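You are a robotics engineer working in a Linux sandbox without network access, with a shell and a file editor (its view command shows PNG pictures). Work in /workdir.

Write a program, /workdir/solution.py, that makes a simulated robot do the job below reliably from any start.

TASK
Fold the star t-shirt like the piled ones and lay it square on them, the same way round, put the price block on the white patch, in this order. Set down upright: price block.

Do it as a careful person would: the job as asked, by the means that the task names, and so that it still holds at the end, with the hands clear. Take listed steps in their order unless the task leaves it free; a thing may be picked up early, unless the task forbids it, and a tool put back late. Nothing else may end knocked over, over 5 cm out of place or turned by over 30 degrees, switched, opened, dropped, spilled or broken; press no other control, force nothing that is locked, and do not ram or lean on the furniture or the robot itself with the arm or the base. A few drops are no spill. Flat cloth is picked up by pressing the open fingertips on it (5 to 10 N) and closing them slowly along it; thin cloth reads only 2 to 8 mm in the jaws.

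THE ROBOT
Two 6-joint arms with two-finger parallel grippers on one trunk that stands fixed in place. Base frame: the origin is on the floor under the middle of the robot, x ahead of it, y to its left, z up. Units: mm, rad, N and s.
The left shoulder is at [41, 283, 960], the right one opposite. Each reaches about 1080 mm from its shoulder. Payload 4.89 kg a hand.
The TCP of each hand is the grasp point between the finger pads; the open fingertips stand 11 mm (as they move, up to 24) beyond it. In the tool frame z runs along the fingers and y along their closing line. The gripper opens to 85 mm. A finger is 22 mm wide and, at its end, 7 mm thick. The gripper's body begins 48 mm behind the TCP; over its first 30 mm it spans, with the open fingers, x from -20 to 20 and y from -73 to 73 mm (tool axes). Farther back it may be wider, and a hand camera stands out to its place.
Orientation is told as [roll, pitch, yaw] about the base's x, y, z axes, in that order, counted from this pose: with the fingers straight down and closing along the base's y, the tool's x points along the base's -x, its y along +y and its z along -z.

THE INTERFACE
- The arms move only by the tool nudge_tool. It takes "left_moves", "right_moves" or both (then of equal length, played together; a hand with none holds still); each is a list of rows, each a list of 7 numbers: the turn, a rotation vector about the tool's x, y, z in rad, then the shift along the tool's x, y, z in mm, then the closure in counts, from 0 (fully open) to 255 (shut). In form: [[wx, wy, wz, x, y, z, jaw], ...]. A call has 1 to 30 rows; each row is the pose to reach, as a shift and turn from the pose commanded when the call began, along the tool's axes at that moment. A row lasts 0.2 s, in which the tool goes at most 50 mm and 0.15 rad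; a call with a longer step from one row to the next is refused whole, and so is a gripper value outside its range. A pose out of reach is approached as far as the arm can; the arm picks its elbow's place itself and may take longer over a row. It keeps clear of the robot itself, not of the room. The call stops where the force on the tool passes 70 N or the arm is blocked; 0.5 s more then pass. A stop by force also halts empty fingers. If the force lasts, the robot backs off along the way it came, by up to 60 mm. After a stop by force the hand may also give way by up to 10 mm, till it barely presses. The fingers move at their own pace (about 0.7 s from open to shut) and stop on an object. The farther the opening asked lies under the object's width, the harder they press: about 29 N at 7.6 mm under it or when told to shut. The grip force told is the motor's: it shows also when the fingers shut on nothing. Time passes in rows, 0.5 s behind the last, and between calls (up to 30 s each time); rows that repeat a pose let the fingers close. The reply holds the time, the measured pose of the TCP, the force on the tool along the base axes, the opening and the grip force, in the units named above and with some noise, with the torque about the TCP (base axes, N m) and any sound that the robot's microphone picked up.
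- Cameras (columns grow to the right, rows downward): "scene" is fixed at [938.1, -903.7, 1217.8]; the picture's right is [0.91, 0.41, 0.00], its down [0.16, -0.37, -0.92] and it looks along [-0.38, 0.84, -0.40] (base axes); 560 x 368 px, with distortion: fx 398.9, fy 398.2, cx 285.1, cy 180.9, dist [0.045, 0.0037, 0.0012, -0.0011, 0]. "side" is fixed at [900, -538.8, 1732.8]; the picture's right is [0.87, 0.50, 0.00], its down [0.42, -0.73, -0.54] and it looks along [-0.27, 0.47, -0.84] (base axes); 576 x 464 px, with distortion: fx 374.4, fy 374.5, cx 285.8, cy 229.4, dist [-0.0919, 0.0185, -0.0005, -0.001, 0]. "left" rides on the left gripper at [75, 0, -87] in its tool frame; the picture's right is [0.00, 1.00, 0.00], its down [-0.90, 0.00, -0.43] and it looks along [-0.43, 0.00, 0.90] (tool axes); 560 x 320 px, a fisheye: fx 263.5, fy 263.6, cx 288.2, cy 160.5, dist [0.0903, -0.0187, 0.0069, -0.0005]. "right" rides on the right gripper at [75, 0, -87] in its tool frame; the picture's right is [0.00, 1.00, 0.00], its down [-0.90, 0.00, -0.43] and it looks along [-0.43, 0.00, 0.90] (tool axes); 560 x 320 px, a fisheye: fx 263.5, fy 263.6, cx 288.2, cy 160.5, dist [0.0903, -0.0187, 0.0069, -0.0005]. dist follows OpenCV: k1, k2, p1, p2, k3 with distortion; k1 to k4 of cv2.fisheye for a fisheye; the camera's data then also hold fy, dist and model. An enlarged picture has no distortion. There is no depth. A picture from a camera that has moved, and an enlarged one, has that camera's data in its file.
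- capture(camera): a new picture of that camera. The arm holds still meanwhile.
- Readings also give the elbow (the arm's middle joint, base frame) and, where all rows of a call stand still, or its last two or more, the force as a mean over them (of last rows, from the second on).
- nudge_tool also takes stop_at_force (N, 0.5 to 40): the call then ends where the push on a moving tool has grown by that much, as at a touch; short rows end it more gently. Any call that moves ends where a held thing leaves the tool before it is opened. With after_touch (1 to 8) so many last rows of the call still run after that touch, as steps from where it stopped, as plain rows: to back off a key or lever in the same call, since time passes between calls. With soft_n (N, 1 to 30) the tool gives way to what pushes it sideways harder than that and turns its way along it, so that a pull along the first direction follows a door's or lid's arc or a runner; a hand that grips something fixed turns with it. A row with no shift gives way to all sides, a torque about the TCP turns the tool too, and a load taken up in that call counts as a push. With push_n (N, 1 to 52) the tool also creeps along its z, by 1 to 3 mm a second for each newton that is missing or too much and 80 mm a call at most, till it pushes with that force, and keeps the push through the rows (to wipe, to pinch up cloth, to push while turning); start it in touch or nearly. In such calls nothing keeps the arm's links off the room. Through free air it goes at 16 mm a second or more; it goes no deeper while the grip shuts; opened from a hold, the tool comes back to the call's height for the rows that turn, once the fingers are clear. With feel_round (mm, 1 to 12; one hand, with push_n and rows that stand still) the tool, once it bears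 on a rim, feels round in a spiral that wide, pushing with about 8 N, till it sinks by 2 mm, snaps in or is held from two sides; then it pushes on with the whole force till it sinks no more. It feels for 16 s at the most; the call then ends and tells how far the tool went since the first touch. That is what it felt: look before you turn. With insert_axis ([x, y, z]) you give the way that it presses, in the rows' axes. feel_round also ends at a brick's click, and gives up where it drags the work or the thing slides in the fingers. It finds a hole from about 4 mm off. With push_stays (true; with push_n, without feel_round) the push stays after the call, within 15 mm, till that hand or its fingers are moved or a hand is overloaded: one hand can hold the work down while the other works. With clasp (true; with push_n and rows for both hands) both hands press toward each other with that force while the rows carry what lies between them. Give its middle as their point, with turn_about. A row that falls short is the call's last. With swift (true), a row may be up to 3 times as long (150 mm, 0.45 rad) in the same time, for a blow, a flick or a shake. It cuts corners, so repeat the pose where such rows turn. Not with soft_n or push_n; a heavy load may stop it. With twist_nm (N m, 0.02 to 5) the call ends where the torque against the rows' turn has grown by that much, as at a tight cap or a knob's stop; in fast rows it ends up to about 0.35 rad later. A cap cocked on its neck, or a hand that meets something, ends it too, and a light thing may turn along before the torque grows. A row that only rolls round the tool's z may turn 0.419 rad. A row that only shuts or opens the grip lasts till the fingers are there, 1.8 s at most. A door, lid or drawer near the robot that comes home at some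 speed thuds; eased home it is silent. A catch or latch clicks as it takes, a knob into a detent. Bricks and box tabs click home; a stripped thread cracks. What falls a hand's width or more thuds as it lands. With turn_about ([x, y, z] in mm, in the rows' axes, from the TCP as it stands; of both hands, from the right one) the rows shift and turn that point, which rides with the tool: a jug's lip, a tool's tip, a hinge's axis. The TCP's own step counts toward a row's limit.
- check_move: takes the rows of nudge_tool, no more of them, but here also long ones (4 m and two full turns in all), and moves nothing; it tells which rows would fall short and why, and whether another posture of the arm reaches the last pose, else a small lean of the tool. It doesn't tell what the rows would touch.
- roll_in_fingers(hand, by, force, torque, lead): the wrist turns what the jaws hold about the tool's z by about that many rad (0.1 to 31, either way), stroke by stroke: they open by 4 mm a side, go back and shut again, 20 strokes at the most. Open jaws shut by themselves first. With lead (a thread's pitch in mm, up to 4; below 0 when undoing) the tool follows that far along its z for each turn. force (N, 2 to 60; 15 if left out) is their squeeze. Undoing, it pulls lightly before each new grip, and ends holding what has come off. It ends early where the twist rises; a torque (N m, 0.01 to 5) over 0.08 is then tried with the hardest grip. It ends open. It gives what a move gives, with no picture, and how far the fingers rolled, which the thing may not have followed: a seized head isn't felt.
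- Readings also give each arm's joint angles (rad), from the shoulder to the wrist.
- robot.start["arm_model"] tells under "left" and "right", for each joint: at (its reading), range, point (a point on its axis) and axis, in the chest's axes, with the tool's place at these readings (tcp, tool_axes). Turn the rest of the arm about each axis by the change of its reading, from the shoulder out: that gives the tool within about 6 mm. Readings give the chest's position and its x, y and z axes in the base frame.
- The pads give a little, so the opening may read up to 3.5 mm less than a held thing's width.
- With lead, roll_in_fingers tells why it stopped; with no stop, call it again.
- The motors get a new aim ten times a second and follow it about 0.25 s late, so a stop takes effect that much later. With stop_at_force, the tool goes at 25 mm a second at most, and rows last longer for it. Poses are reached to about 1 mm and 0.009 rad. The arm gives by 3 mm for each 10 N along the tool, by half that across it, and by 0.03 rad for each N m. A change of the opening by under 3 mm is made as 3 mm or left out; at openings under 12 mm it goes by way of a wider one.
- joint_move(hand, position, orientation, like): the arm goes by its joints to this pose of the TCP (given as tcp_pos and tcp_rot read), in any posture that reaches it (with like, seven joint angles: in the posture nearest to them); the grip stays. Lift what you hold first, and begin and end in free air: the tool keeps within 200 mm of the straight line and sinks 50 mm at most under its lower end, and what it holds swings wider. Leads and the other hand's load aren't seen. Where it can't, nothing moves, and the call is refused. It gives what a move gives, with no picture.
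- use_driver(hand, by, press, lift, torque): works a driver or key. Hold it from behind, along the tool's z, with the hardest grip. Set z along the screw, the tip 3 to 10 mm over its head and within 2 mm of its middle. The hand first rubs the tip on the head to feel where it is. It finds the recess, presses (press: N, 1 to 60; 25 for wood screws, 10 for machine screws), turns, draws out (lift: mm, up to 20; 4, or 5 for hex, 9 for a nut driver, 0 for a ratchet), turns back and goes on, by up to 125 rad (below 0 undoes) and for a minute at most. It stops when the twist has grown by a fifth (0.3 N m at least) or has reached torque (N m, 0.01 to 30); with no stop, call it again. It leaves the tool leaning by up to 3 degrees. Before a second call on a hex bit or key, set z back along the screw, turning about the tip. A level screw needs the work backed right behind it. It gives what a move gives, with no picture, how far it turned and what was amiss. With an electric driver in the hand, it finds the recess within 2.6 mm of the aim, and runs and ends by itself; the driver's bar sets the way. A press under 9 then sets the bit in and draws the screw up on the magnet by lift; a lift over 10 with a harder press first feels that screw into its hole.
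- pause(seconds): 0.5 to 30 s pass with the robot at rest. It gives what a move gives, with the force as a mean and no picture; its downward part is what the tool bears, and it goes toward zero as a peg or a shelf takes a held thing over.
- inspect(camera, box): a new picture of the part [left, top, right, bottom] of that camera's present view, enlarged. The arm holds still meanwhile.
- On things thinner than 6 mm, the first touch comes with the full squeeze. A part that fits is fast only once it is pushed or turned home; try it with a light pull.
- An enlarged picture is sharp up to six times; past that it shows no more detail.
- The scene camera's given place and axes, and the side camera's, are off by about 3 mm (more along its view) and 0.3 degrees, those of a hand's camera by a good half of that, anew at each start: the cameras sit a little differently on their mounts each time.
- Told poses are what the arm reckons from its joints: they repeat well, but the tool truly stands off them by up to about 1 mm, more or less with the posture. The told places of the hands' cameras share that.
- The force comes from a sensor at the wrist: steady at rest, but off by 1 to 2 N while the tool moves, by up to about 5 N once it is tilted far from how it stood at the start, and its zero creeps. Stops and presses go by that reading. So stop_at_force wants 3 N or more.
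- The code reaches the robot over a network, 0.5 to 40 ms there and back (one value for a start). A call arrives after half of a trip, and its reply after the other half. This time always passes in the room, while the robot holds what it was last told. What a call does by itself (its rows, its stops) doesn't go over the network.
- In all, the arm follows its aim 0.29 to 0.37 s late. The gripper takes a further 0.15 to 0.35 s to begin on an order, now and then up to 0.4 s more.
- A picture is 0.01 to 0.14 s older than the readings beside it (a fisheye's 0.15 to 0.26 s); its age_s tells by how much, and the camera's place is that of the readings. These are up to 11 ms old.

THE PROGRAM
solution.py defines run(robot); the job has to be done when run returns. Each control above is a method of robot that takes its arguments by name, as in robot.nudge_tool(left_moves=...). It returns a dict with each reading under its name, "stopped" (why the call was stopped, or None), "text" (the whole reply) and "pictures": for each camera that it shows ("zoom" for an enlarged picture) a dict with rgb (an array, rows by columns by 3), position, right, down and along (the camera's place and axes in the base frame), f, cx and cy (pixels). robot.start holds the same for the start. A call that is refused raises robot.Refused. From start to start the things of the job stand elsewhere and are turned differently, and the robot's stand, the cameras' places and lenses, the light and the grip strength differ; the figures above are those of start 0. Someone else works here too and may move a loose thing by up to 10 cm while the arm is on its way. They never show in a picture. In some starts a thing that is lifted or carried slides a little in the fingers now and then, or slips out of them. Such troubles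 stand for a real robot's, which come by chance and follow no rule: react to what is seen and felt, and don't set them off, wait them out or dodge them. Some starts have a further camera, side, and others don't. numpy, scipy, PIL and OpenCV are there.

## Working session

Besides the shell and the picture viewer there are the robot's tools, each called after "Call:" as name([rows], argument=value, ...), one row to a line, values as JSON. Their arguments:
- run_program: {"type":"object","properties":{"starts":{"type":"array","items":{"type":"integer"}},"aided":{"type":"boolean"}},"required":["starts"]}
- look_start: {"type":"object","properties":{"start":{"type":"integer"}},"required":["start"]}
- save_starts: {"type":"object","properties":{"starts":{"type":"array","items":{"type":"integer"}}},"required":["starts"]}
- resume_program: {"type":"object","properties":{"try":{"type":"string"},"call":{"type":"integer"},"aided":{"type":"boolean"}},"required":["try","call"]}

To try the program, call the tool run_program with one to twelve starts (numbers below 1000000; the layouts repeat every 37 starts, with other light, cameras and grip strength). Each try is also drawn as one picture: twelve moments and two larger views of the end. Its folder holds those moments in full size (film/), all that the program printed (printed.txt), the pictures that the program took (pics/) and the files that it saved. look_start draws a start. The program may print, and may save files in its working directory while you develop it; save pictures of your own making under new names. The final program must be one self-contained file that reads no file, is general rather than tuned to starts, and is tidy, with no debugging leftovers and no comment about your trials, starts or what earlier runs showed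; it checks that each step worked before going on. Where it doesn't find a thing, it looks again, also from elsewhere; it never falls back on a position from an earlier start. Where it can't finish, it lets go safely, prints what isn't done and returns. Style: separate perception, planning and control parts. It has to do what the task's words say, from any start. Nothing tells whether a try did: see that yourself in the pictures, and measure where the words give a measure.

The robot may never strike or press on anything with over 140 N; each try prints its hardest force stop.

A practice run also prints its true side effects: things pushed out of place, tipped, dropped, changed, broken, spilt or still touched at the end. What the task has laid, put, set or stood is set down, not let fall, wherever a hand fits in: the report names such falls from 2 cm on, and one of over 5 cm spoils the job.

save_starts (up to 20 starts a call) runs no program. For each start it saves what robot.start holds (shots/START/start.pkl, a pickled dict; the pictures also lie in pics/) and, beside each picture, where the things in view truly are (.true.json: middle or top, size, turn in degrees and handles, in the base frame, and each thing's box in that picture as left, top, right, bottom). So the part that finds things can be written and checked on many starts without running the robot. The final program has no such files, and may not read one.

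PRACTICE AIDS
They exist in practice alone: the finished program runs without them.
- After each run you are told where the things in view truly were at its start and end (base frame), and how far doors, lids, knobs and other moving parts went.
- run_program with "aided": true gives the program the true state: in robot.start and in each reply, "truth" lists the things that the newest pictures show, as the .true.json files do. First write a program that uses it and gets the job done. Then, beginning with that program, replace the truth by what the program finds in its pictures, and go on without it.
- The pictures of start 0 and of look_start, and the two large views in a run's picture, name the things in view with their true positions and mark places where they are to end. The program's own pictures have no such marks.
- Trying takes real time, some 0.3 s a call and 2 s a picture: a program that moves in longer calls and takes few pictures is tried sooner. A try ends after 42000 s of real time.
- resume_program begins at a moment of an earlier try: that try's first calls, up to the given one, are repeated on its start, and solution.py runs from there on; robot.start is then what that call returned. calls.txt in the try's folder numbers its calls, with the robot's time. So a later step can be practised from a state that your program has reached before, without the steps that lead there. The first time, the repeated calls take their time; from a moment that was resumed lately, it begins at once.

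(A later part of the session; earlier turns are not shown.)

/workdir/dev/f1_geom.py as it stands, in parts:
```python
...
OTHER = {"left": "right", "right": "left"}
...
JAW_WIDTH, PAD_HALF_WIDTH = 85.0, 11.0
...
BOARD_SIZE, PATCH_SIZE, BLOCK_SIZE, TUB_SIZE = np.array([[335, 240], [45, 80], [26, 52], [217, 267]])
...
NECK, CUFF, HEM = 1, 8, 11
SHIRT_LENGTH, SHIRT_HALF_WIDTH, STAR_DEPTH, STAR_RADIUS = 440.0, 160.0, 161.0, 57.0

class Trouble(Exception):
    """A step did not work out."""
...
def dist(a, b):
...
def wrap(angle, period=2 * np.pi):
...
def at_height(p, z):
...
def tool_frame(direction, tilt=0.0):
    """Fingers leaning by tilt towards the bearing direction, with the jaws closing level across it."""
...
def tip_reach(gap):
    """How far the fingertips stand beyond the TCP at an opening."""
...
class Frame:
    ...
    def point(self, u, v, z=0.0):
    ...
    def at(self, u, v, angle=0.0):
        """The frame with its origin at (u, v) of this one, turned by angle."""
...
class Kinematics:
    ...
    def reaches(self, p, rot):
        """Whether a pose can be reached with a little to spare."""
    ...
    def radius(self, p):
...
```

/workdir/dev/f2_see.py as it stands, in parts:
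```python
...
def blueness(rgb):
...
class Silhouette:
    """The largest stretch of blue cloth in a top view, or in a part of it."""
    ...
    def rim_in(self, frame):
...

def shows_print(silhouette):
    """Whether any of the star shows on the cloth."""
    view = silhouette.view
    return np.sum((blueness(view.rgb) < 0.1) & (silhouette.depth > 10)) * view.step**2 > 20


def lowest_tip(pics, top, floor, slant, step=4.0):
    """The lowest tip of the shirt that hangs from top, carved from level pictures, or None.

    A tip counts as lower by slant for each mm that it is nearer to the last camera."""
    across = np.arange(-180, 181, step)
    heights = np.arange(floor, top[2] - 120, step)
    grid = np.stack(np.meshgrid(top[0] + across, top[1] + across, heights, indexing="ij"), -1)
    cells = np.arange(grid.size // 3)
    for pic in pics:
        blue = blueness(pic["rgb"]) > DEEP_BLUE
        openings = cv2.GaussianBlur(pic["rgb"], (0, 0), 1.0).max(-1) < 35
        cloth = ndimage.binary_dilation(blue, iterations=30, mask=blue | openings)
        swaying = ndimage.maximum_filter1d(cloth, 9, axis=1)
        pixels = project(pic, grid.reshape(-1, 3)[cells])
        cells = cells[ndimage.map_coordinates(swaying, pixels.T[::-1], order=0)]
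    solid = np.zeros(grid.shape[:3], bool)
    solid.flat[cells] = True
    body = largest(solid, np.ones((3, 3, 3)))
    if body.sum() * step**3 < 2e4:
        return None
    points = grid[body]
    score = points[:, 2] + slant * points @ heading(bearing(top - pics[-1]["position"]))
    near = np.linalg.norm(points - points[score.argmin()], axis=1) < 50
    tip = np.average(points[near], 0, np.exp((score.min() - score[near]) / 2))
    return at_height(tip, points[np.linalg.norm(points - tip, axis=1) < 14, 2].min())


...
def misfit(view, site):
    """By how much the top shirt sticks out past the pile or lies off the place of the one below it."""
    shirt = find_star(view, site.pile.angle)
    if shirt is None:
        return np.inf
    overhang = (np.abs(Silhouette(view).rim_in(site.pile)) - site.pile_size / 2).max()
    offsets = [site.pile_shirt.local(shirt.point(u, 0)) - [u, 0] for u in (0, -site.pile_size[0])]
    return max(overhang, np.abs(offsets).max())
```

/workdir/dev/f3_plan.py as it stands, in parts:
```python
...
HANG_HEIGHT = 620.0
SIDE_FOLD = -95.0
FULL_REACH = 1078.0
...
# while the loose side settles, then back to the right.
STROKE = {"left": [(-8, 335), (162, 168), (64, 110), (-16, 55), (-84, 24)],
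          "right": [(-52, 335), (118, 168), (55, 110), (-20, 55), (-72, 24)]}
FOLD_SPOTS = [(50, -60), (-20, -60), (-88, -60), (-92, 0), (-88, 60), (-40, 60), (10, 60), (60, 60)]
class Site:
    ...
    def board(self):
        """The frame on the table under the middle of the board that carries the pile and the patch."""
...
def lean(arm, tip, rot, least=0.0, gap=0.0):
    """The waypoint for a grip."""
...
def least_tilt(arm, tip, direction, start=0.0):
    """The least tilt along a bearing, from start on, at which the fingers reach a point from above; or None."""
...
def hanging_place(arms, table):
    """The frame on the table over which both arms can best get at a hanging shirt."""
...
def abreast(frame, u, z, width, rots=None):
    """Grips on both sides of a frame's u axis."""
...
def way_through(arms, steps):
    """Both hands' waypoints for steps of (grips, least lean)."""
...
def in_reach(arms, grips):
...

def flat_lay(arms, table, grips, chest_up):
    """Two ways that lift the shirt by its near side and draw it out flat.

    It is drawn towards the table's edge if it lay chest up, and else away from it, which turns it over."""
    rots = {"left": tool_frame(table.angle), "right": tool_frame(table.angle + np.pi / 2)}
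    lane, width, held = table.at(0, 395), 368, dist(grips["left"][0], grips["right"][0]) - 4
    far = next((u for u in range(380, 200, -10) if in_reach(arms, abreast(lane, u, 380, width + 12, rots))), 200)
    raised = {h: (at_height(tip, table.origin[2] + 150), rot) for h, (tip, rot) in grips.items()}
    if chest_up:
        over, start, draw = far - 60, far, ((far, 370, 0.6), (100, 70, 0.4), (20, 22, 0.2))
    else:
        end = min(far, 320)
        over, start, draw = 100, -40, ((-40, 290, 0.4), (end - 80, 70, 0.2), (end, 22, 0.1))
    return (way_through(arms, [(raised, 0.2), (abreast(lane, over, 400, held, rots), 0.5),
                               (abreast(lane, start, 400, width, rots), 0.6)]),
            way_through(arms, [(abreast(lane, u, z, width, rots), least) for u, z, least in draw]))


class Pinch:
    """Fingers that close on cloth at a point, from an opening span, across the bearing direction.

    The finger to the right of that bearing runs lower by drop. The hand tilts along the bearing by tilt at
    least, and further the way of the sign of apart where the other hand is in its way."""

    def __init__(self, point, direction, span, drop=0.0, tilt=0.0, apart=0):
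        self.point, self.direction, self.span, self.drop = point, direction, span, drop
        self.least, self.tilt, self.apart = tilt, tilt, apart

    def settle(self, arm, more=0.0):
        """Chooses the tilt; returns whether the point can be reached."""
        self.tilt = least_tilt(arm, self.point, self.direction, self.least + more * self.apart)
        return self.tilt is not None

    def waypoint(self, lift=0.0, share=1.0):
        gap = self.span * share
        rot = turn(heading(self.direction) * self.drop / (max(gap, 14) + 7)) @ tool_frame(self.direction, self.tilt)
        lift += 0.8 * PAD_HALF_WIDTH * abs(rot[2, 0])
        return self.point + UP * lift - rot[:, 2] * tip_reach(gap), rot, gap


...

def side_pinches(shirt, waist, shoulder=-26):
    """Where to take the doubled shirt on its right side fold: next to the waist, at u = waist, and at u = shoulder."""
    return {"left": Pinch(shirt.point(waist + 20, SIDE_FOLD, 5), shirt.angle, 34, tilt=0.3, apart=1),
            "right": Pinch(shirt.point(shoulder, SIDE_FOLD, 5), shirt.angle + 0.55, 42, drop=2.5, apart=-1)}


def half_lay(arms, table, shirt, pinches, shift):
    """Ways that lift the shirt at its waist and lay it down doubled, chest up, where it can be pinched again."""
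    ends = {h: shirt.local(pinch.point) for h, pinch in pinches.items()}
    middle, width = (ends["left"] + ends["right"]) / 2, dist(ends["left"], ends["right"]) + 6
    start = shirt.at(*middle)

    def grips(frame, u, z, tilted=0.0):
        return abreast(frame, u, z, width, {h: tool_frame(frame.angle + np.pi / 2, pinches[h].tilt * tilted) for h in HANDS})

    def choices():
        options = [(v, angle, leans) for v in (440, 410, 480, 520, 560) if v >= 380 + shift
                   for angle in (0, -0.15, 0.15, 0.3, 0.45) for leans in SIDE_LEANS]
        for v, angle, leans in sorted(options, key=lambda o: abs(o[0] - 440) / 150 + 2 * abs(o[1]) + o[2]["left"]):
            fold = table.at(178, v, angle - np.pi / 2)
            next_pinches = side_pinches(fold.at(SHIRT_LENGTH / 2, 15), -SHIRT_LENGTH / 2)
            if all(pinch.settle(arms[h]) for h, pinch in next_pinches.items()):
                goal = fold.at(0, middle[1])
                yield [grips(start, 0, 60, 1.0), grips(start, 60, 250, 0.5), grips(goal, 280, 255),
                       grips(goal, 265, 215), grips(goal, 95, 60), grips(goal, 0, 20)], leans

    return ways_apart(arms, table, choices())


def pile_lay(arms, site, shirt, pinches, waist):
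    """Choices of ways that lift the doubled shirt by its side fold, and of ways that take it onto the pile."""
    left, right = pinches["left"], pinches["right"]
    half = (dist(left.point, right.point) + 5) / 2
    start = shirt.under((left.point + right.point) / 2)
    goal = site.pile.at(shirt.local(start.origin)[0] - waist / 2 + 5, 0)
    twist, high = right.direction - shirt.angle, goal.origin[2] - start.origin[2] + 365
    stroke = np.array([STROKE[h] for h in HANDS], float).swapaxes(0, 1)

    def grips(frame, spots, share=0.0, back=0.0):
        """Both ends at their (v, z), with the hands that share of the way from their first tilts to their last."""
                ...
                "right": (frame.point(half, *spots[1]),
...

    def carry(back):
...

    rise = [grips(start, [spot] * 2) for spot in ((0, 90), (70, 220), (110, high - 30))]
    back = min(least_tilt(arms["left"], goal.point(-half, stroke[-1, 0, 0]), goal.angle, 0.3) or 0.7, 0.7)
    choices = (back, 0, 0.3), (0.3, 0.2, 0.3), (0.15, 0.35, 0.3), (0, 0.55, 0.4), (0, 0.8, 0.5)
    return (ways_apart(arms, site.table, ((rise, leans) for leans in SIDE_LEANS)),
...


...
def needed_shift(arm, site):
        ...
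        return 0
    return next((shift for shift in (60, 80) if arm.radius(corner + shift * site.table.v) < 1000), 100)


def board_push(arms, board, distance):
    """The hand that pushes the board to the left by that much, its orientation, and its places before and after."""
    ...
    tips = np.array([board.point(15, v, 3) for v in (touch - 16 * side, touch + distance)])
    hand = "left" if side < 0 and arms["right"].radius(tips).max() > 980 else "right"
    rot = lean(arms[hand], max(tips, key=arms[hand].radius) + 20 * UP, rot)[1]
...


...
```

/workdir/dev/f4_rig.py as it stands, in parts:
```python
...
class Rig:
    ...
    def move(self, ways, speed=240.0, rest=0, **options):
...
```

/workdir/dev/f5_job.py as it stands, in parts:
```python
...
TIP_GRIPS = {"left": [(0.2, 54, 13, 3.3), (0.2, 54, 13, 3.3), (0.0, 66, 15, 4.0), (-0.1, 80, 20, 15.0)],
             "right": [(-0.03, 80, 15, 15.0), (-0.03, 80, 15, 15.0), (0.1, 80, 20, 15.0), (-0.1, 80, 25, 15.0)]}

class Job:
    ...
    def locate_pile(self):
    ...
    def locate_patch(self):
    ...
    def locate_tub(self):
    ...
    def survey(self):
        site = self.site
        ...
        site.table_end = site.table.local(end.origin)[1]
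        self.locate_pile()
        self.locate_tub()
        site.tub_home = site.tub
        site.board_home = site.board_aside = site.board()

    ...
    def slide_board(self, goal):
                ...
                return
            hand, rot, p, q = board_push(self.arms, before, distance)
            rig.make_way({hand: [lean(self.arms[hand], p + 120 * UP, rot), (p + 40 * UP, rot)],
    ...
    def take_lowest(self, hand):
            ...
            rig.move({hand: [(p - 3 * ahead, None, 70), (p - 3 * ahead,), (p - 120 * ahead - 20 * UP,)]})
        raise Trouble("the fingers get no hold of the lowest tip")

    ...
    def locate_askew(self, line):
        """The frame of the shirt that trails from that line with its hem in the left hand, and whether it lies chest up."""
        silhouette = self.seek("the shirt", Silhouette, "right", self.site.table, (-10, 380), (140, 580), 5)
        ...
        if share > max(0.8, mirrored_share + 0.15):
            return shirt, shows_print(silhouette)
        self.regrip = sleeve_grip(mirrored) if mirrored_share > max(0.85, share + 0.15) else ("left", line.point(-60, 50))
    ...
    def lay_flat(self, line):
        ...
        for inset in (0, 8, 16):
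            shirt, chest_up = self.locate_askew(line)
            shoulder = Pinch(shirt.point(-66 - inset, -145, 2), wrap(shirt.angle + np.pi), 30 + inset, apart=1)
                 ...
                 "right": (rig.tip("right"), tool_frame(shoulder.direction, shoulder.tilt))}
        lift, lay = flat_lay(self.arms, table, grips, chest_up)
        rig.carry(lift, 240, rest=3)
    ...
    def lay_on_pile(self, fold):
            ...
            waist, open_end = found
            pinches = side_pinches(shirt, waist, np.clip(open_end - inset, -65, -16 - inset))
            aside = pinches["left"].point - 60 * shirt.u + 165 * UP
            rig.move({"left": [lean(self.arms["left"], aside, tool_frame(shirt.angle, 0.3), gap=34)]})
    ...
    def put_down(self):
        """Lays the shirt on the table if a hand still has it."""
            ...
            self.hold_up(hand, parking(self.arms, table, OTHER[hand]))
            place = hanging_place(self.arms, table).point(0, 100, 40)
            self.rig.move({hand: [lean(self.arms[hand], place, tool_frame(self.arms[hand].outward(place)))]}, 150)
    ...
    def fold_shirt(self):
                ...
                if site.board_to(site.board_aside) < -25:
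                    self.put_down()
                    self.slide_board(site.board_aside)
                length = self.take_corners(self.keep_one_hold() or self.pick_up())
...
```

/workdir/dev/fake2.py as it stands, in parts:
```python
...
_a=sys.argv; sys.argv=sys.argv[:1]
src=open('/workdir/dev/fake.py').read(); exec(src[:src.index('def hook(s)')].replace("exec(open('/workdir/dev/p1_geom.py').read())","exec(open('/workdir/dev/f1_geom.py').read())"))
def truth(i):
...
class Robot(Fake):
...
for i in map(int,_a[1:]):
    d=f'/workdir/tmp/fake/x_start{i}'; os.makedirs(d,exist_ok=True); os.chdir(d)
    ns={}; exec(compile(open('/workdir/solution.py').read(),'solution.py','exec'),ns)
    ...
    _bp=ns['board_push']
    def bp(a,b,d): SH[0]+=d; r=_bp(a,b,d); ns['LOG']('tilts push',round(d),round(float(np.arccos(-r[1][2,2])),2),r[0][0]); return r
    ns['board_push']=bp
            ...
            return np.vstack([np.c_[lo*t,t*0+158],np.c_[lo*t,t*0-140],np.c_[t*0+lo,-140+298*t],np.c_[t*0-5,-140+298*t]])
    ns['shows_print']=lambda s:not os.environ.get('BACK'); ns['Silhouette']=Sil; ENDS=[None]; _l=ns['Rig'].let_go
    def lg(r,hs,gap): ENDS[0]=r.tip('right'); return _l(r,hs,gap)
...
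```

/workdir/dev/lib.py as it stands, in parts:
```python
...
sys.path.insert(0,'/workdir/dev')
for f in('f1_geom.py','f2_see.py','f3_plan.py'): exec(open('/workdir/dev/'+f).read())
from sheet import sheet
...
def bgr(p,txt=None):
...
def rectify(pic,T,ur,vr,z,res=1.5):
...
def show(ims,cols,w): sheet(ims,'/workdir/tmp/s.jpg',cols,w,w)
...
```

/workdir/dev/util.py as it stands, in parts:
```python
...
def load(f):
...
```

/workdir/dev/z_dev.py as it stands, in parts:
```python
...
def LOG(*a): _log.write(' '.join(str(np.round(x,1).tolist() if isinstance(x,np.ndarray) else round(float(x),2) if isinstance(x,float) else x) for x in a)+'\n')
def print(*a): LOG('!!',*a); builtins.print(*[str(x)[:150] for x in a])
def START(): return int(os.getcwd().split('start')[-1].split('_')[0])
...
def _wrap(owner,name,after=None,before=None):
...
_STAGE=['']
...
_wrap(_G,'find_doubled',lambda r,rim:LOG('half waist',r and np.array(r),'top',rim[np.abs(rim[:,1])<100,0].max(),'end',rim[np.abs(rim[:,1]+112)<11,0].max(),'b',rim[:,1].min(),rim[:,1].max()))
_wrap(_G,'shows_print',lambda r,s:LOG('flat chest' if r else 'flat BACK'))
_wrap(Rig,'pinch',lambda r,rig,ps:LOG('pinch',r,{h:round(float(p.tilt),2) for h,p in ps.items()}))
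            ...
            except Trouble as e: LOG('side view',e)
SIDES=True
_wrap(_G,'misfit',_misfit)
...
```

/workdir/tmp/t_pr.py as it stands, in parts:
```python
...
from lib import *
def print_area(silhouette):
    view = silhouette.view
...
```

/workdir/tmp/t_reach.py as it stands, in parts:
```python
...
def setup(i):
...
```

View /workdir/tmp/s.jpg

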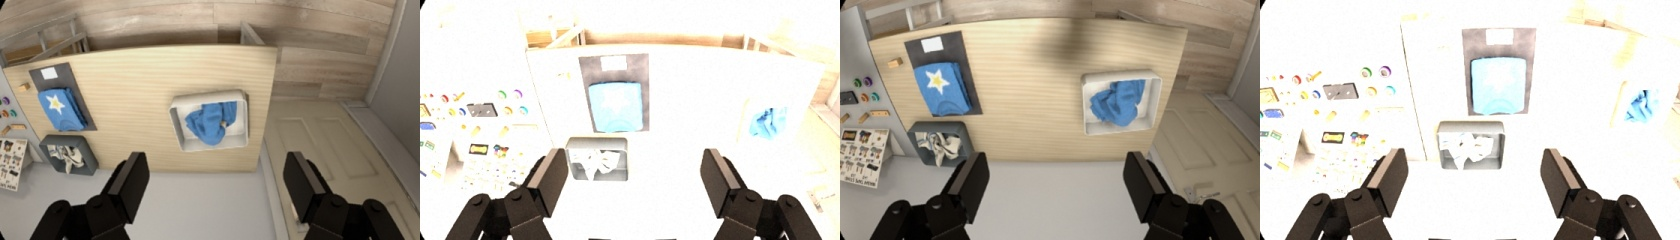

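```bash
cd /workdir; python3 - <<'E'
def sub(f,*pairs):
    s=open('dev/'+f).read()
    for a,b in pairs:
        assert s.count(a)==1,(f,a,s.count(a)); s=s.replace(a,b)
    open('dev/'+f,'w').write(s)
def between(f,a,b):
    s=open('dev/'+f).read(); return s[s.index(a):s.index(b)]
sub('f1_geom.py',("STAR_DEPTH, STAR_RADIUS = 440.0, 160.0, 161.0, 57.0","STAR_DEPTH, STAR_RADIUS, STAR_AREA = 440.0, 160.0, 161.0, 57.0, 4000.0"))
sub('f2_see.py',(between('f2_see.py','def shows_print','def lowest_tip'),'''def star_share(silhouette):
    """How much of the star shows on the cloth."""
    view = silhouette.view
    cloth = ndimage.binary_fill_holes(silhouette.depth > -5)
    inner = ndimage.distance_transform_edt(cloth) * view.step > 18
    return np.sum((blueness(view.rgb) < 0.1) & inner) * view.step**2 / STAR_AREA


'''),
('''    """By how much the top shirt sticks out past the pile or lies off the place of the one below it."""''',
 '''    """By how much the top shirt is larger than the pile, sticks out past it or lies off the place of the one below."""'''),
('''    overhang = (np.abs(Silhouette(view).rim_in(site.pile)) - site.pile_size / 2).max()
''','''    rim = Silhouette(view).rim_in(site.pile)
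    oversize, overhang = np.ptp(rim, axis=0) - site.pile_size, np.abs(rim) - site.pile_size / 2
'''),("return max(overhang, np.abs(offsets).max())","return max(oversize.max(), overhang.max(), np.abs(offsets).max())"))
sub('f3_plan.py',("SIDE_FOLD = -95.0","SIDE_FOLD = -88.0"),
("[(-8, 335), (162, 168), (64, 110), (-16, 55), (-84, 24)]","[(-22, 328), (148, 161), (61, 97), (-10, 50), (-77, 24)]"),
("[(-52, 335), (118, 168), (55, 110), (-20, 55), (-72, 24)]","[(-66, 328), (104, 161), (53, 97), (-14, 50), (-65, 24)]"),
(between('f3_plan.py','def flat_lay','class Pinch'),'''def flat_lay(arms, table, grips, chest_up, covered):
    """Two ways that lift the shirt by its near side and draw it out flat.

    It is drawn towards the table's edge if it lay chest up, and else away from it, which turns it over.
    If its free hem corner covered it, the held one is twisted, and the left hand turns over to undo that."""
    lane, width, held = table.at(0, 395), 368, dist(grips["left"][0], grips["right"][0]) - 4
    rots = {"left": tool_frame(table.angle), "right": tool_frame(table.angle + np.pi / 2)}

    def way(steps):
        """Both hands' waypoints for steps of (grips, least lean, how far the left hand would be turned and tilted)."""
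        ways = way_through(arms, [step[:2] for step in steps])
        if covered:
            ways["left"] = [lean(arms["left"], both["left"][0] + 30 * table.u - 16 * table.v, tool_frame(table.angle + yaw, -tilt))
                            for both, _, yaw, tilt in steps]
        return ways

    far = next((u for u in range(380, 200, -10) if in_reach(arms, abreast(lane, u, 380, width + 12, rots))), 200)
    raised = {h: (at_height(tip, table.origin[2] + 150), rot) for h, (tip, rot) in grips.items()}
    if chest_up:
        over, start, draw = far - 60, far, ((far, 370, 0.6), (100, 70, 0.4), (20, 22, 0.2))
    else:
        end = min(far, 310)
        over, start, draw = 100, -40, ((-40, 290, 0.4), (end - 80, 70, 0.2), (end, 22, 0.1))
    return (way([(raised, 0.2, 1.0, 0.3), (abreast(lane, over, 400, held, rots), 0.5, 2.0, 1.15),
                 (abreast(lane, start, 400, width, rots), 0.6, 2.0, 1.15)]),
            way([(abreast(lane, u, z, width, rots), least, 2.0, tilt) for (u, z, least), tilt in zip(draw, (1.15, 0.95, 0.5))]))


'''),
(between('f3_plan.py','def side_pinches','def half_lay'),'''def side_pinches(shirt, waist, shoulder=-26, tilt=0.3):
    """Where to take the doubled shirt on its right side fold: next to the waist, at u = waist, and at u = shoulder."""
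    return {"left": Pinch(shirt.point(waist + 20, SIDE_FOLD, 5), shirt.angle, 34, tilt=min(tilt, 0.6), apart=1),
            "right": Pinch(shirt.point(shoulder, SIDE_FOLD, 5), shirt.angle + 0.55, 42, drop=2.5, apart=-1)}


def stroke_tilt(arm, pile):
    """The tilt that the left hand needs over the pile. It pinches with that too, since tilting later would pleat the cloth."""
    return min(least_tilt(arm, pile.point(-87, STROKE["left"][-1][0]), pile.angle, 0.3) or 0.7, 0.7)


'''),
('''    back = min(least_tilt(arms["left"], goal.point(-half, stroke[-1, 0, 0]), goal.angle, 0.3) or 0.7, 0.7)
    choices = (back, 0, 0.3),''','''    choices = (stroke_tilt(arms["left"], site.pile), 0, 0.3),'''),
("for shift in (60, 80) if arm.radius(corner + shift * site.table.v) < 1000), 100)","for shift in (60, 80, 100) if arm.radius(corner + shift * site.table.v) < 1005), 130)"),
(between('f3_plan.py','def board_push','    hand = "left" if side < 0'),'''def board_push(arms, board, distance, swing):
    """The hand that pushes the board to the left by that much, its orientation, and its places before and after.

    It pushes so far beside the middle of the weight that the board turns by about swing."""
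    side = np.sign(distance)
    rot, touch = tool_frame(board.angle + side * np.pi / 2, 0.2), -side * (BOARD_SIZE[1] / 2 + PAD_HALF_WIDTH)
    u = 19 + np.clip(8000 * swing / distance, -25, 25)
    tips = np.array([board.point(u, v, 3) for v in (touch - 16 * side, touch + distance)])
'''))
sub('f5_job.py',("board_push(self.arms, before, distance)","board_push(self.arms, before, distance, wrap(goal.angle - before.angle))"),
('''        self.locate_pile()
        self.locate_tub()
''','''        self.locate_pile()
        self.locate_patch()
        self.locate_tub()
'''),
("with its hem in the left hand, and whether it lies chest up.","with its hem in the left hand, and how much of its star shows."),
("return shirt, shows_print(silhouette)","return shirt, star_share(silhouette)"),
("shirt, chest_up = self.locate_askew(line)","shirt, star = self.locate_askew(line)"),
("flat_lay(self.arms, table, grips, chest_up)","flat_lay(self.arms, table, grips, chest_up=star > 0.015, covered=star < 0.7)"),
("(0.1, 80, 20, 15.0), (-0.1, 80, 25, 15.0)]}","(0.25, 80, 25, 15.0), (-0.25, 80, 35, 15.0)]}"),
('''        raise Trouble("the fingers get no hold of the lowest tip")''','''        self.put_down()
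        raise Trouble("the fingers get no hold of the lowest tip")'''),
("hanging_place(self.arms, table).point(0, 100, 40)",'''hanging_place(self.arms, table).point(0, 180 if hand == "left" else 100, 40)'''),
('''            pinches = side_pinches(shirt, waist, np.clip(open_end - inset, -65, -16 - inset))
''','''            shoulder = np.clip(open_end - inset, -65, -16 - inset)
            pinches = side_pinches(shirt, waist, shoulder, stroke_tilt(self.arms["left"], site.pile))
'''))
sub('z_dev.py',("_wrap(_G,'shows_print',lambda r,s:LOG('flat chest' if r else 'flat BACK'))","_wrap(_G,'star_share',lambda r,s:LOG('flat star',float(r)))"),("SIDES=True","SIDES=False"))
sub('fake2.py',("ns['shows_print']=lambda s:not os.environ.get('BACK')","ns['star_share']=lambda s:float(os.environ.get('STAR',1))"),("def bp(a,b,d): SH[0]+=d; r=_bp(a,b,d)","def bp(a,b,d,w): SH[0]+=d; r=_bp(a,b,d,w)"))
E
sed -i 's/^def print_area(silhouette):/print_area=lambda s:star_share(s)*4000\ndef _p(silhouette):/' tmp/t_pr.py; python3 tmp/t_pr.py | tr ' ' '\n' | grep -vE "^A(3[5-9]|4)[0-9]{2,3}\*" | tr '\n' ' '; sed -n 1,62p dev/fake.py | cut -c1-220
```

```text
023  025 A137 B0 B0* 026 A1080 B0 A0* A0* B22 B0 A511 B0 A832 B32 A1233 027 A279 B0 A864 A2362* B0 A0* B0 B0 B0 """kinematic stub: runs solution.py without cloth, to catch code errors and unreachable rows"""
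import sys,os,pickle,numpy as np,json,glob
from scipy.spatial.transform import Rotation
FD=np.diag([-1.,1,-1])
class Refused(Exception): pass
exec(open('/workdir/dev/p1_geom.py').read()); exec(open('/workdir/dev/clear.py').read())
RAD=np.array([16,21,19,3,57,49,25,44,88.])
def clearance(kin,pose):
    S=[]
    for h in kin:
        q=kin[h].solve(*pose[h])
        if q is None: return 999
        S.append(arm_spheres(*kin[h].forward(q)))
    r=RAD[S[0][1]]; return (np.linalg.norm(S[0][0][:,None]-S[1][0][None],axis=2)-r[:,None]-r[None]).min()
class Fake:
    Refused=Refused
    def __init__(s,i,ns):
        s.start=pickle.load(open(f'/workdir/shots/{i%37}/start.pkl','rb')); s.st={k:v for k,v in s.start.items() if k not in('pictures','arm_model')}
        s.ns=ns; s.st['stopped']=None
        s.kin={h:ns['Kinematics'](s.start['arm_model'][h],np.array(s.start['chest position'])) for h in('left','right')}
        s.pose={h:(np.array(s.st[h+'_tcp_pos'],float),Rotation.from_euler('xyz',s.st[h+'_tcp_rot']).as_matrix()@FD) for h in s.kin}
        s.bad=[]; s.hook=None
    def low(s,moves):
        n=max(len(m) for m in moves.values() if m); out=[]
        for k in range(n):
            out.append(clearance(s.kin,{h:(p+R@np.array(moves[h][k][3:6]),R@Rotation.from_rotvec(moves[h][k][:3]).as_matrix()) if moves[h] else (p,R) for h,(p,R) in s.pose.items()}))
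        return min(out)
    def check_move(s,left_moves=None,right_moves=None):
        c=s.low({'left':left_moves,'right':right_moves}); return {'text':'every row is in reach' if c>10 else f'short {c:.0f}'}
    def nudge_tool(s,left_moves=None,right_moves=None,swift=False,**o):
        c=s.low({'left':left_moves,'right':right_moves})
        if c<15: s.bad.append((round(s.st['t'],1),'near',round(c)))
        for h,m in(('left',left_moves),('right',right_moves)):
            if m is None: continue
            assert 1<=len(m)<=30
            p0,R0=s.pose[h]; pp,Rp=p0,R0
            if 'stop_at_force' in o: m=m[:max(1,len(m)//2)]
            for r in m:
                p=p0+R0@np.array(r[3:6]); R=R0@Rotation.from_rotvec(r[:3]).as_matrix()
                rv=Rotation.from_matrix(Rp.T@R).as_rotvec(); a=np.linalg.norm(rv); k=3 if swift else 1
                roll=np.linalg.norm(rv[:2])<1e-3 and np.linalg.norm(p-pp)<1e-3
                assert np.linalg.norm(p-pp)<=50*k+1e-6 and a<=(0.419 if roll else 0.15*k)+1e-6,(h,np.linalg.norm(p-pp),a)
                if s.kin[h].solve(p,R) is None: s.bad.append((round(s.st['t'],1),h,p.round().tolist()))
                pp,Rp=p,R
            s.pose[h]=(p,R); s.st[h+'_tcp_pos']=p.tolist(); s.st[h+'_tcp_rot']=Rotation.from_matrix(R@FD).as_euler('xyz').tolist()
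            s.st[h+'_finger_gap']=max(4.0,85*(1-r[6]/255)); n=len(m)
        s.st['t']=round(s.st['t']+0.2*n+0.5,1); return dict(s.st)
    def pic(s,camera):
        p=dict(s.start['pictures'].get(camera) or s.start['pictures']['scene'])
        if camera in s.pose:
            q,R=s.pose[camera]; p.update(position=q+R@[75,0,-87],right=R@[0,1,0],down=R@[-.9,0,-.43],along=R@[-.43,0,.9])
        return p
    def capture(s,camera):
        if s.hook: s.st['truth']=s.hook(s)
        return dict(s.st,pictures={camera:s.pic(camera)})
    def inspect(s,camera,box): return dict(s.st,pictures={'zoom':s.pic(camera)})
    def pause(s,seconds): s.st['t']+=seconds; return dict(s.st)
def hook(s):
    th,T=s.ns['setup'](None); E=s.ns['EDGE']; s.n=getattr(s,'n',0)
    held=[h for h in s.pose if s.st[h+'_finger_gap']<5]
    hi=[h for h in held if s.pose[h][0][2]>1150]
    neck=T.point(E+400,325,741); cs=[T.point(a,325+b,750).tolist() for a in(E-26,E+200) for b in(-95,95)]
```

```bash
cd /workdir; cat > dev/ed.py <<'E'
def sub(f,*pairs):
    s=open('/workdir/dev/'+f).read()
    for a,b in pairs:
        assert s.count(a)==1,(f,a,s.count(a)); s=s.replace(a,b)
    open('/workdir/dev/'+f,'w').write(s)
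def between(f,a,b):
    s=open('/workdir/dev/'+f).read(); return s[s.index(a):s.index(b)]
E
python3 - <<'E'
import sys; sys.path.insert(0,'/workdir/dev')
from ed import *
sub('f2_see.py',(between('f2_see.py','def star_share','def lowest_tip'),'''def star_share(silhouette):
    """How much of the star shows on the cloth. Where it reaches the rim, it is a bay in the silhouette."""
    view = silhouette.view
    printed = (blueness(view.rgb) < 0.1) * view.step**2 / STAR_AREA
    bridged = ndimage.distance_transform_edt(ndimage.binary_fill_holes(silhouette.depth > -14)) * view.step - 14
    with_bays = printed[bridged > 10].sum()
    return with_bays if with_bays > 0.4 else printed[silhouette.depth > 10].sum()


'''))
sub('f5_job.py',("star > 0.015","star > 0.01"))
E
python3 tmp/t_pr.py | tr ' ' '\n' | grep -vE "^A(3[5-9]|4)[0-9]{2,3}\*" | tr '\n' ' '; echo; cd dev; ./build.sh f1_geom.py f2_see.py f3_plan.py f4_rig.py f5_job.py z_dev.py; cd ..; (STAR=0 python3 dev/fake2.py $(seq 0 36) > tmp/a.txt & STAR=0.2 python3 dev/fake2.py $(seq 0 36) > tmp/b.txt; wait); f(){ sed -E "s/'left': //g; s/'right': //g; s/[\"']//g; s/t [0-9.]+ cpu [0-9]+ //; s/fold \[186.0, //; s/, push -[0-9]+ [0-9.]+ r//" $1; }; f tmp/b.txt | cut -c1-150; echo; f tmp/a.txt | grep -E "left|right|anew" | cut -c1-150
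```

```text
023  025 A137 B0 B0* 026 A1080 B0 B0 B0 A511 B0 A832 B0 A1233 027 A279 B0 A848 A2459* B0 B0 B0 B0 
built
0 bad 0 [] [{0.2}, 440.0] 0.0] [] 
1 bad 0 [] [{0.2}] [The shirt is taken up anew: a place is out of reach., Not done: folding the shirt, as it did not come out right., Not done: placin
2 bad 1 [(145.2, near, 15)] [{0.2}, {0.0, 0.0}, 440.0] 0.0, {0.4, 0.25}, {0.4, 0.3}] [] 
3 bad 0 [] [] [] 
4 bad 3 [(153.7, near, 13), (156.2, near, -12), (157.7, near, 8)] [] [] 
5 bad 13 [(85.2, left, [983.0, 383.0, 960.0]), (85.2, left, [983.0, 379.0, 984.0]), (85.2, left, [983.0, 375.0, 1008.0])] [] [] 
6 bad 0 [] [{0.14}, {0.0, 0.0}, 440.0] 0.0, {0.3, 0.1}, {0.3, 0.3}] [] 
7 bad 0 [] [{0.28}, {0.0, 0.1}, 440.0] 0.0, {0.3, 0.35}, {0.3, 0.3}] [] 
8 bad 0 [] [] [Not done: folding the shirt, as the right arm does not reach enough of the table., Not done: placing the price block, which comes after
9 bad 1 [(135.9, near, 14)] [{0.0}, {0.0, 0.0}, 440.0] 0.0, {0.6, 0.0}, {0.46, 0.3}] [] 
10 bad 0 [] [{0.14}, {0.0, 0.0}, 440.0] 0.0, {0.35, 0.1}, {0.35, 0.3}] [] 
11 bad 0 [] [{0.14}, {0.0, 0.0}, 440.0] 0.0, {0.3, 0.05}, {0.3, 0.3}] [] 
12 bad 4 [(111.2, left, [910.0, 549.0, 984.0]), (111.2, left, [909.0, 545.0, 1008.0]), (111.2, left, [907.0, 540.0, 1032.0])] [push -150 0.2 l, {0.21}
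13 bad 15 [(83.8, left, [986.0, 408.0, 984.0]), (83.8, left, [986.0, 404.0, 1008.0]), (83.8, left, [985.0, 400.0, 1031.0])] [] [] 
14 bad 0 [] [{0.2}] [The shirt is taken up anew: a place is out of reach., Not done: folding the shirt, as it did not come out right., Not done: placi
15 bad 1 [(156.2, near, 0)] [{0.2}, {0.1, 0.0}, 440.0] 0.0, push 60 0.2 r, {0.55, 0.3}, {0.55, 0.3}] [] 
16 bad 0 [] [{0.14}, {0.0, 0.0}, 440.0] 0.0, {0.4, 0.1}, {0.4, 0.3}] [] 
17 bad 0 [] [{0.28}, {0.0, 0.05}, 440.0] 0.0, {0.3, 0.3}, {0.3, 0.3}] [] 
18 bad 1 [(97.8, near, 2)] [{0.48}] [] 
19 bad 5 [(85.4, left, [977.0, 438.0, 984.0]), (85.4, left, [975.0, 434.0, 1008.0]), (85.4, left, [972.0, 430.0, 1031.0])] [{0.34}, {0.05, 0.2}, 440.0
20 bad 9 [(85.0, left, [984.0, 306.0, 960.0]), (85.0, left, [984.0, 302.0, 984.0]), (85.0, left, [985.0, 297.0, 1008.0])] [{0.2}, {0.1, 0.0}, 480.0] 0
21 bad 0 [] [{0.14}] [The shirt is taken up anew: a place is out of reach., Not done: folding the shirt, as it did not come out right., Not done: plac
22 bad 10 [(85.2, left, [986.0, 323.0, 960.0]), (85.2, left, [986.0, 318.0, 984.0]), (85.2, left, [987.0, 314.0, 1008.0])] [{0.2}, {0.1, 0.0}, 480.0] 
23 bad 0 [] [{0.14}, {0.0, 0.0}, 440.0] 0.0, {0.3, 0.05}, {0.3, 0.3}] [] 
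24 bad 0 [] [{0.2}] [The shirt is taken up anew: a place is out of reach., Not done: folding the shirt, as it did not come out right., Not done: placi
25 bad 0 [] [{0.14}, {0.0, 0.0}, 440.0] 0.0, {0.6, 0.2}, {0.42, 0.3}] [] 
26 bad 10 [(85.6, left, [987.0, 335.0, 960.0]), (85.6, left, [987.0, 331.0, 984.0]), (85.6, left, [988.0, 327.0, 1008.0])] [{0.2}, {0.1, 0.0}, 440.0] 
27 bad 0 [] [{0.14}, {0.0, 0.0}, 440.0] 0.0, {0.55, 0.05}, {0.35, 0.3}] [] 
28 bad 2 [(103.4, near, 10), (110.6, near, 12)] [{0.28}, {0.3, 0.39}, 440.0] 0.0, {0.3, 0.4}, {0.3, 0.3}] [] 
29 bad 0 [] [{0.28}] [The shirt is taken up anew: a place is out of reach., Not done: folding the shirt, as it did not come out right., Not done: plac
30 bad 0 [] [{0.07}, {0.0, 0.0}, 440.0] 0.0, push 60 0.2 r, {0.6, 0.0}, {0.36, 0.3}] [] 
31 bad 0 [] [{0.07}, {0.0, 0.0}, 440.0] 0.0, {0.6, 0.0}, {0.42, 0.3}] [] 
32 bad 0 [] [] [Not done: folding the shirt, as the right arm does not reach enough of the table., Not done: placing the price block, which comes afte
33 bad 0 [] [{0.14}, {0.0, 0.0}, 440.0] 0.0, {0.3, 0.15}, {0.3, 0.3}] [] 
34 bad 0 [] [{0.28}] [The shirt is taken up anew: a place is out of reach., Not done: folding the shirt, as it did not come out right., Not done: plac
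35 bad 0 [] [{0.28}, {0.0, 0.1}, 440.0] 0.0, {0.3, 0.35}, {0.3, 0.3}] [] 
36 bad 0 [] [{0.28}] [The shirt is taken up anew: a place is out of reach., Not done: folding the shirt, as it did not come out right., Not done: plac

1 bad 1 [(155.0, near, 13)] [{0.2}, {0.4, 0.2}, 520.0] 0.0, push 130 0.2 r, {0.63, 0.45}, {0.81, 0.39}] [The shirt is taken up anew: a place is out of
8 bad 0 [] [] [Not done: folding the shirt, as the right arm does not reach enough of the table., Not done: placing the price block, which comes after
32 bad 0 [] [] [Not done: folding the shirt, as the right arm does not reach enough of the table., Not done: placing the price block, which comes afte
```

```bash
cd /workdir; python3 - <<'E'
import sys; sys.path.insert(0,'/workdir/dev')
from ed import *
sub('f3_plan.py',(between('f3_plan.py','def flat_lay','class Pinch'),'''def turned_over(arm, tip, direction, tilt):
    """The waypoint for shut fingers that lean back from a bearing, camera down, turned further if the reach needs it."""
    for more in np.arange(0, 0.85, 0.1):
        rot = tool_frame(direction + more, -tilt)
        if arm.reaches(tip - rot[:, 2] * tip_reach(0), rot):
            return tip - rot[:, 2] * tip_reach(0), rot, 0.0
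    raise Trouble("a place is out of reach")


def flat_lay(arms, table, grips, chest_up, covered):
    """Two ways that lift the shirt by its near side and draw it out flat.

    It is drawn towards the table's edge if it lay chest up, and else away from it, which turns it over.
    If its free hem corner covered it, the held one is twisted, and the left hand turns over to undo that."""
    rots = {"left": tool_frame(table.angle), "right": tool_frame(table.angle + np.pi / 2)}
    lane, width, held = table.at(0, 395), 368, dist(grips["left"][0], grips["right"][0]) - 4
    far = next((u for u in range(380, 200, -10) if in_reach(arms, abreast(lane, u + 30 * covered, 380, width + 12, rots))), 200)
    raised = {h: (at_height(tip, table.origin[2] + 150), rot) for h, (tip, rot) in grips.items()}
    if chest_up:
        start, draw = far, ((far, 370, 0.6), (100, 70, 0.4), (20, 22, 0.2))
    else:
        end = min(far - 50, 310)
        start, draw = -40, ((-40, 290, 0.4), (end - 80, 70, 0.2), (end, 22, 0.1))
    over = 100 if covered else far - 60
    lift = way_through(arms, [(raised, 0.2), (abreast(lane, over, 400, held, rots), 0.5),
                              (abreast(lane, start, 400, width, rots), 0.6)])
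    lay = way_through(arms, [(abreast(lane, u, z, width, rots), least) for u, z, least in draw])
    if covered:
        def corner(u, z, span, tilt):
            return turned_over(arms["left"], lane.point(u + 30, span / 2 - 16, z), table.angle + 2.0, tilt)

        lift["left"][1:] = corner(over, 400, held, 1.15), corner(start, 400, width, 1.15)
        lay["left"] = [corner(u, z, width, tilt) for (u, z, _), tilt in zip(draw, (1.15, 0.95, 0.55))]
    return lift, lay


'''))
sub('fake2.py',("tmp/fake/x_start{i}'","tmp/fake/{os.environ.get(\"STAR\",\"x\")}_start{i}'"))
E
cd dev; ./build.sh f1_geom.py f2_see.py f3_plan.py f4_rig.py f5_job.py z_dev.py; cd ..; L=$(seq 0 36 | grep -vwE "8|32"); (STAR=0 python3 dev/fake2.py $L > tmp/a.txt & STAR=0.2 python3 dev/fake2.py $L > tmp/b.txt; wait); f(){ sed -E "s/'left': //g; s/'right': //g; s/[\"']//g; s/t [0-9.]+ cpu [0-9]+ //; s/fold \[186.0, //; s/, push -[0-9]+ [0-9.]+ r//" $1; }; for x in a b; do f tmp/$x.txt | grep -E "left|right|anew|Err" | cut -c1-190; echo; done; for i in 9 27; do sed -n '/== lay_on_pile/,/^pinch/p' tmp/fake/0_start$i/log.txt | grep -E "check|pinch"; done; sed -n '/== lay_on_pile/,/^!!/p' tmp/fake/0_start1/log.txt | tail -7 | cut -c1-150
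```

```text
built
18 bad 6 [(83.4, left, [971.0, 488.0, 958.0]), (83.4, left, [959.0, 485.0, 972.0]), (83.4, left, [948.0, 482.0, 987.0])] [{0.48}, {0.62, 0.65}, 439.0] -0.15, {0.48, 0.66}, {0.45, 0.47}] [] 

18 bad 6 [(83.4, left, [971.0, 488.0, 958.0]), (83.4, left, [959.0, 485.0, 972.0]), (83.4, left, [948.0, 482.0, 987.0])] [{0.48}, {0.62, 0.65}, 439.0] -0.15, {0.48, 0.66}, {0.45, 0.47}] [] 

pinch True {'left': 0.6, 'right': 0.0}
pinch True {'left': 0.55, 'right': 0.0}
   t=217.2 r=6 n=15 r:[748, -326, 799] F[0, 0, 0] gap 26  
   t=218.9 r=6 n=6 r:[748, -326, 772] F[0, 0, 0] gap 26  
   t=221.2 r=6 n=9 r:[748, -326, 901] F[0, 0, 0] gap 56.0  
   t=224.3 r=6 n=13 l:[688, 314, 981] F[0.0, 0.0, 0.0] gap 85.0 r:[839, -431, 1116] F[0, 0, 0] gap 85.0  
seek the price block ([748, -326, 748], 1.0)
== withdraw
   t=225.8 r=6 n=5 l:[688, 314, 981] F[0.0, 0.0, 0.0] gap 85.0 r:[688, -346, 981] F[0, 0, 0] gap 85.0  
```

```bash
cd /workdir; cat > dev/x5.py <<'E'

_nr=needed_room
def needed_room(arm,site):
    try: return _nr(arm,site)
    except Trouble: return 150
E
cd dev; ./build.sh f1_geom.py f2_see.py f3_plan.py f4_rig.py f5_job.py z_dev.py x5.py; cd ..; python3 dev/fake2.py 8 32 | cut -c1-420; sed -n '/== pick_up/,/^!!/p' tmp/fake/x_start32/log.txt | sed -E 's/ F\[[^]]*\]//g; s/ r=[0-9]+//' | cut -c1-130; python3 - <<'E'
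import sys; sys.path.insert(0,'/workdir/dev'); sys.path.insert(0,'/workdir/tmp')
from lib import *
from t_reach import setup
ims=[]
for i in(8,32):
    arms,T,B=setup(i); st=pickle.load(open(f'/workdir/shots/{i}/start.pkl','rb')); p=st['pictures']['side']
    K=np.array([[p['f'],0,p['cx']],[0,p['fy'],p['cy']],[0,0,1]]); p=dict(p,rgb=cv2.undistort(p['rgb'],K,np.array(p['dist'])))
    for z in(0,220):
        im=bgr(rectify(p,T,(-400,800),(-500,1000),z,3.5),f'{i} z{z}')
        for u in range(-400,800,100):
            for v in range(-500,1000,100): cv2.circle(im,(int((1000-v)/3.5),int((800-u)/3.5)),2 if u==0 or v==0 else 1,(0,0,255),-1)
        ims.append(im)
    print(arms['left'].points[:2].round())
show(ims,4,428)
E
```

```text
built
8 t 77.1 cpu 2 bad 0 [] [] ['The price block: the price block is out of reach.', 'The price block: the price block is out of reach.', 'The price block: the price block is out of reach.', 'The price block: the price block is out of reach.', 'The price block: the price block is out of reach.', 'The price block: the price block is out of reach.', 'Not done: folding the shirt, as the price block does not come to stand in
32 t 76.9 cpu 2 bad 0 [] [] ['The price block: the price block is out of reach.', 'The price block: the price block is out of reach.', 'The price block: the price block is out of reach.', 'The price block: the price block is out of reach.', 'The price block: the price block is out of reach.', 'The price block: the price block is out of reach.', 'Not done: folding the shirt, as the price block does not come to stand i
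[[ 60. 420. 960.]
 [162. 327. 960.]]
[[ 60. 420. 960.]
 [140. 308. 960.]]
```

```bash
cd /workdir; cat > dev/x1.py <<'E'

def EXPERIMENT():
    global PASSES, LAYS
    PASSES, LAYS = 6, 1
    mode={0:'H1',11:'H1',17:'H1',23:'H2',33:'H2'}.get(START()%37)
    once=[True]
    def first():
        r=once[0]; once[0]=False; return r
    def cap_before(rig,control,**k):
        if rig.state['t']>{'pick_up':260,'lay_on_pile':330}.get(_STAGE[0],400): raise RuntimeError('cap')
    _wrap(Rig,'_call',before=cap_before)
    if mode:
        def drop(job,hand):
            if (mode=='H1' or hand=='left') and first(): job.rig.move({OTHER[hand]:[(None,None,60)]},rest=5)
        _wrap(Job,'take_lowest',before=drop)
E
cd dev; ./build.sh f1_geom.py f2_see.py f3_plan.py f4_rig.py f5_job.py z_dev.py x1.py; cd ..; REDO=1 python3 dev/fake2.py 1 12 | cut -c1-300
```

```text
built
1 t 404.0 cpu 10 bad 2 [(152.6, 'near', 13), (333.6, 'near', 13)] ["{'right': 0.2}", "{'left': 0.4, 'right': 0.2}", 'fold [186.0, 520.0] 0.0', 'push 130 0.2 r', "{'left': 0.63, 'right': 0.45}", "{'left': 0.81, 'right': 0.39}", 'push -130 0.2 r', "{'right': 0.2}", "{'left': 0.4, 'right': 0.2}", 'fold
12 t 399.8 cpu 9 bad 2 [(130.6, 'near', 15), (292.0, 'near', 15)] ['push -150 0.2 l', "{'right': 0.21}", "{'right': 0.33}", "{'left': 0.3, 'right': 0.48}", 'fold [186.0, 290.0] 0.0', "{'left': 0.3, 'right': 0.6}", "{'left': 0.3, 'right': 0.3}", "{'right': 0.33}", "{'left': 0.3, 'right': 0.48}", 'fol
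```

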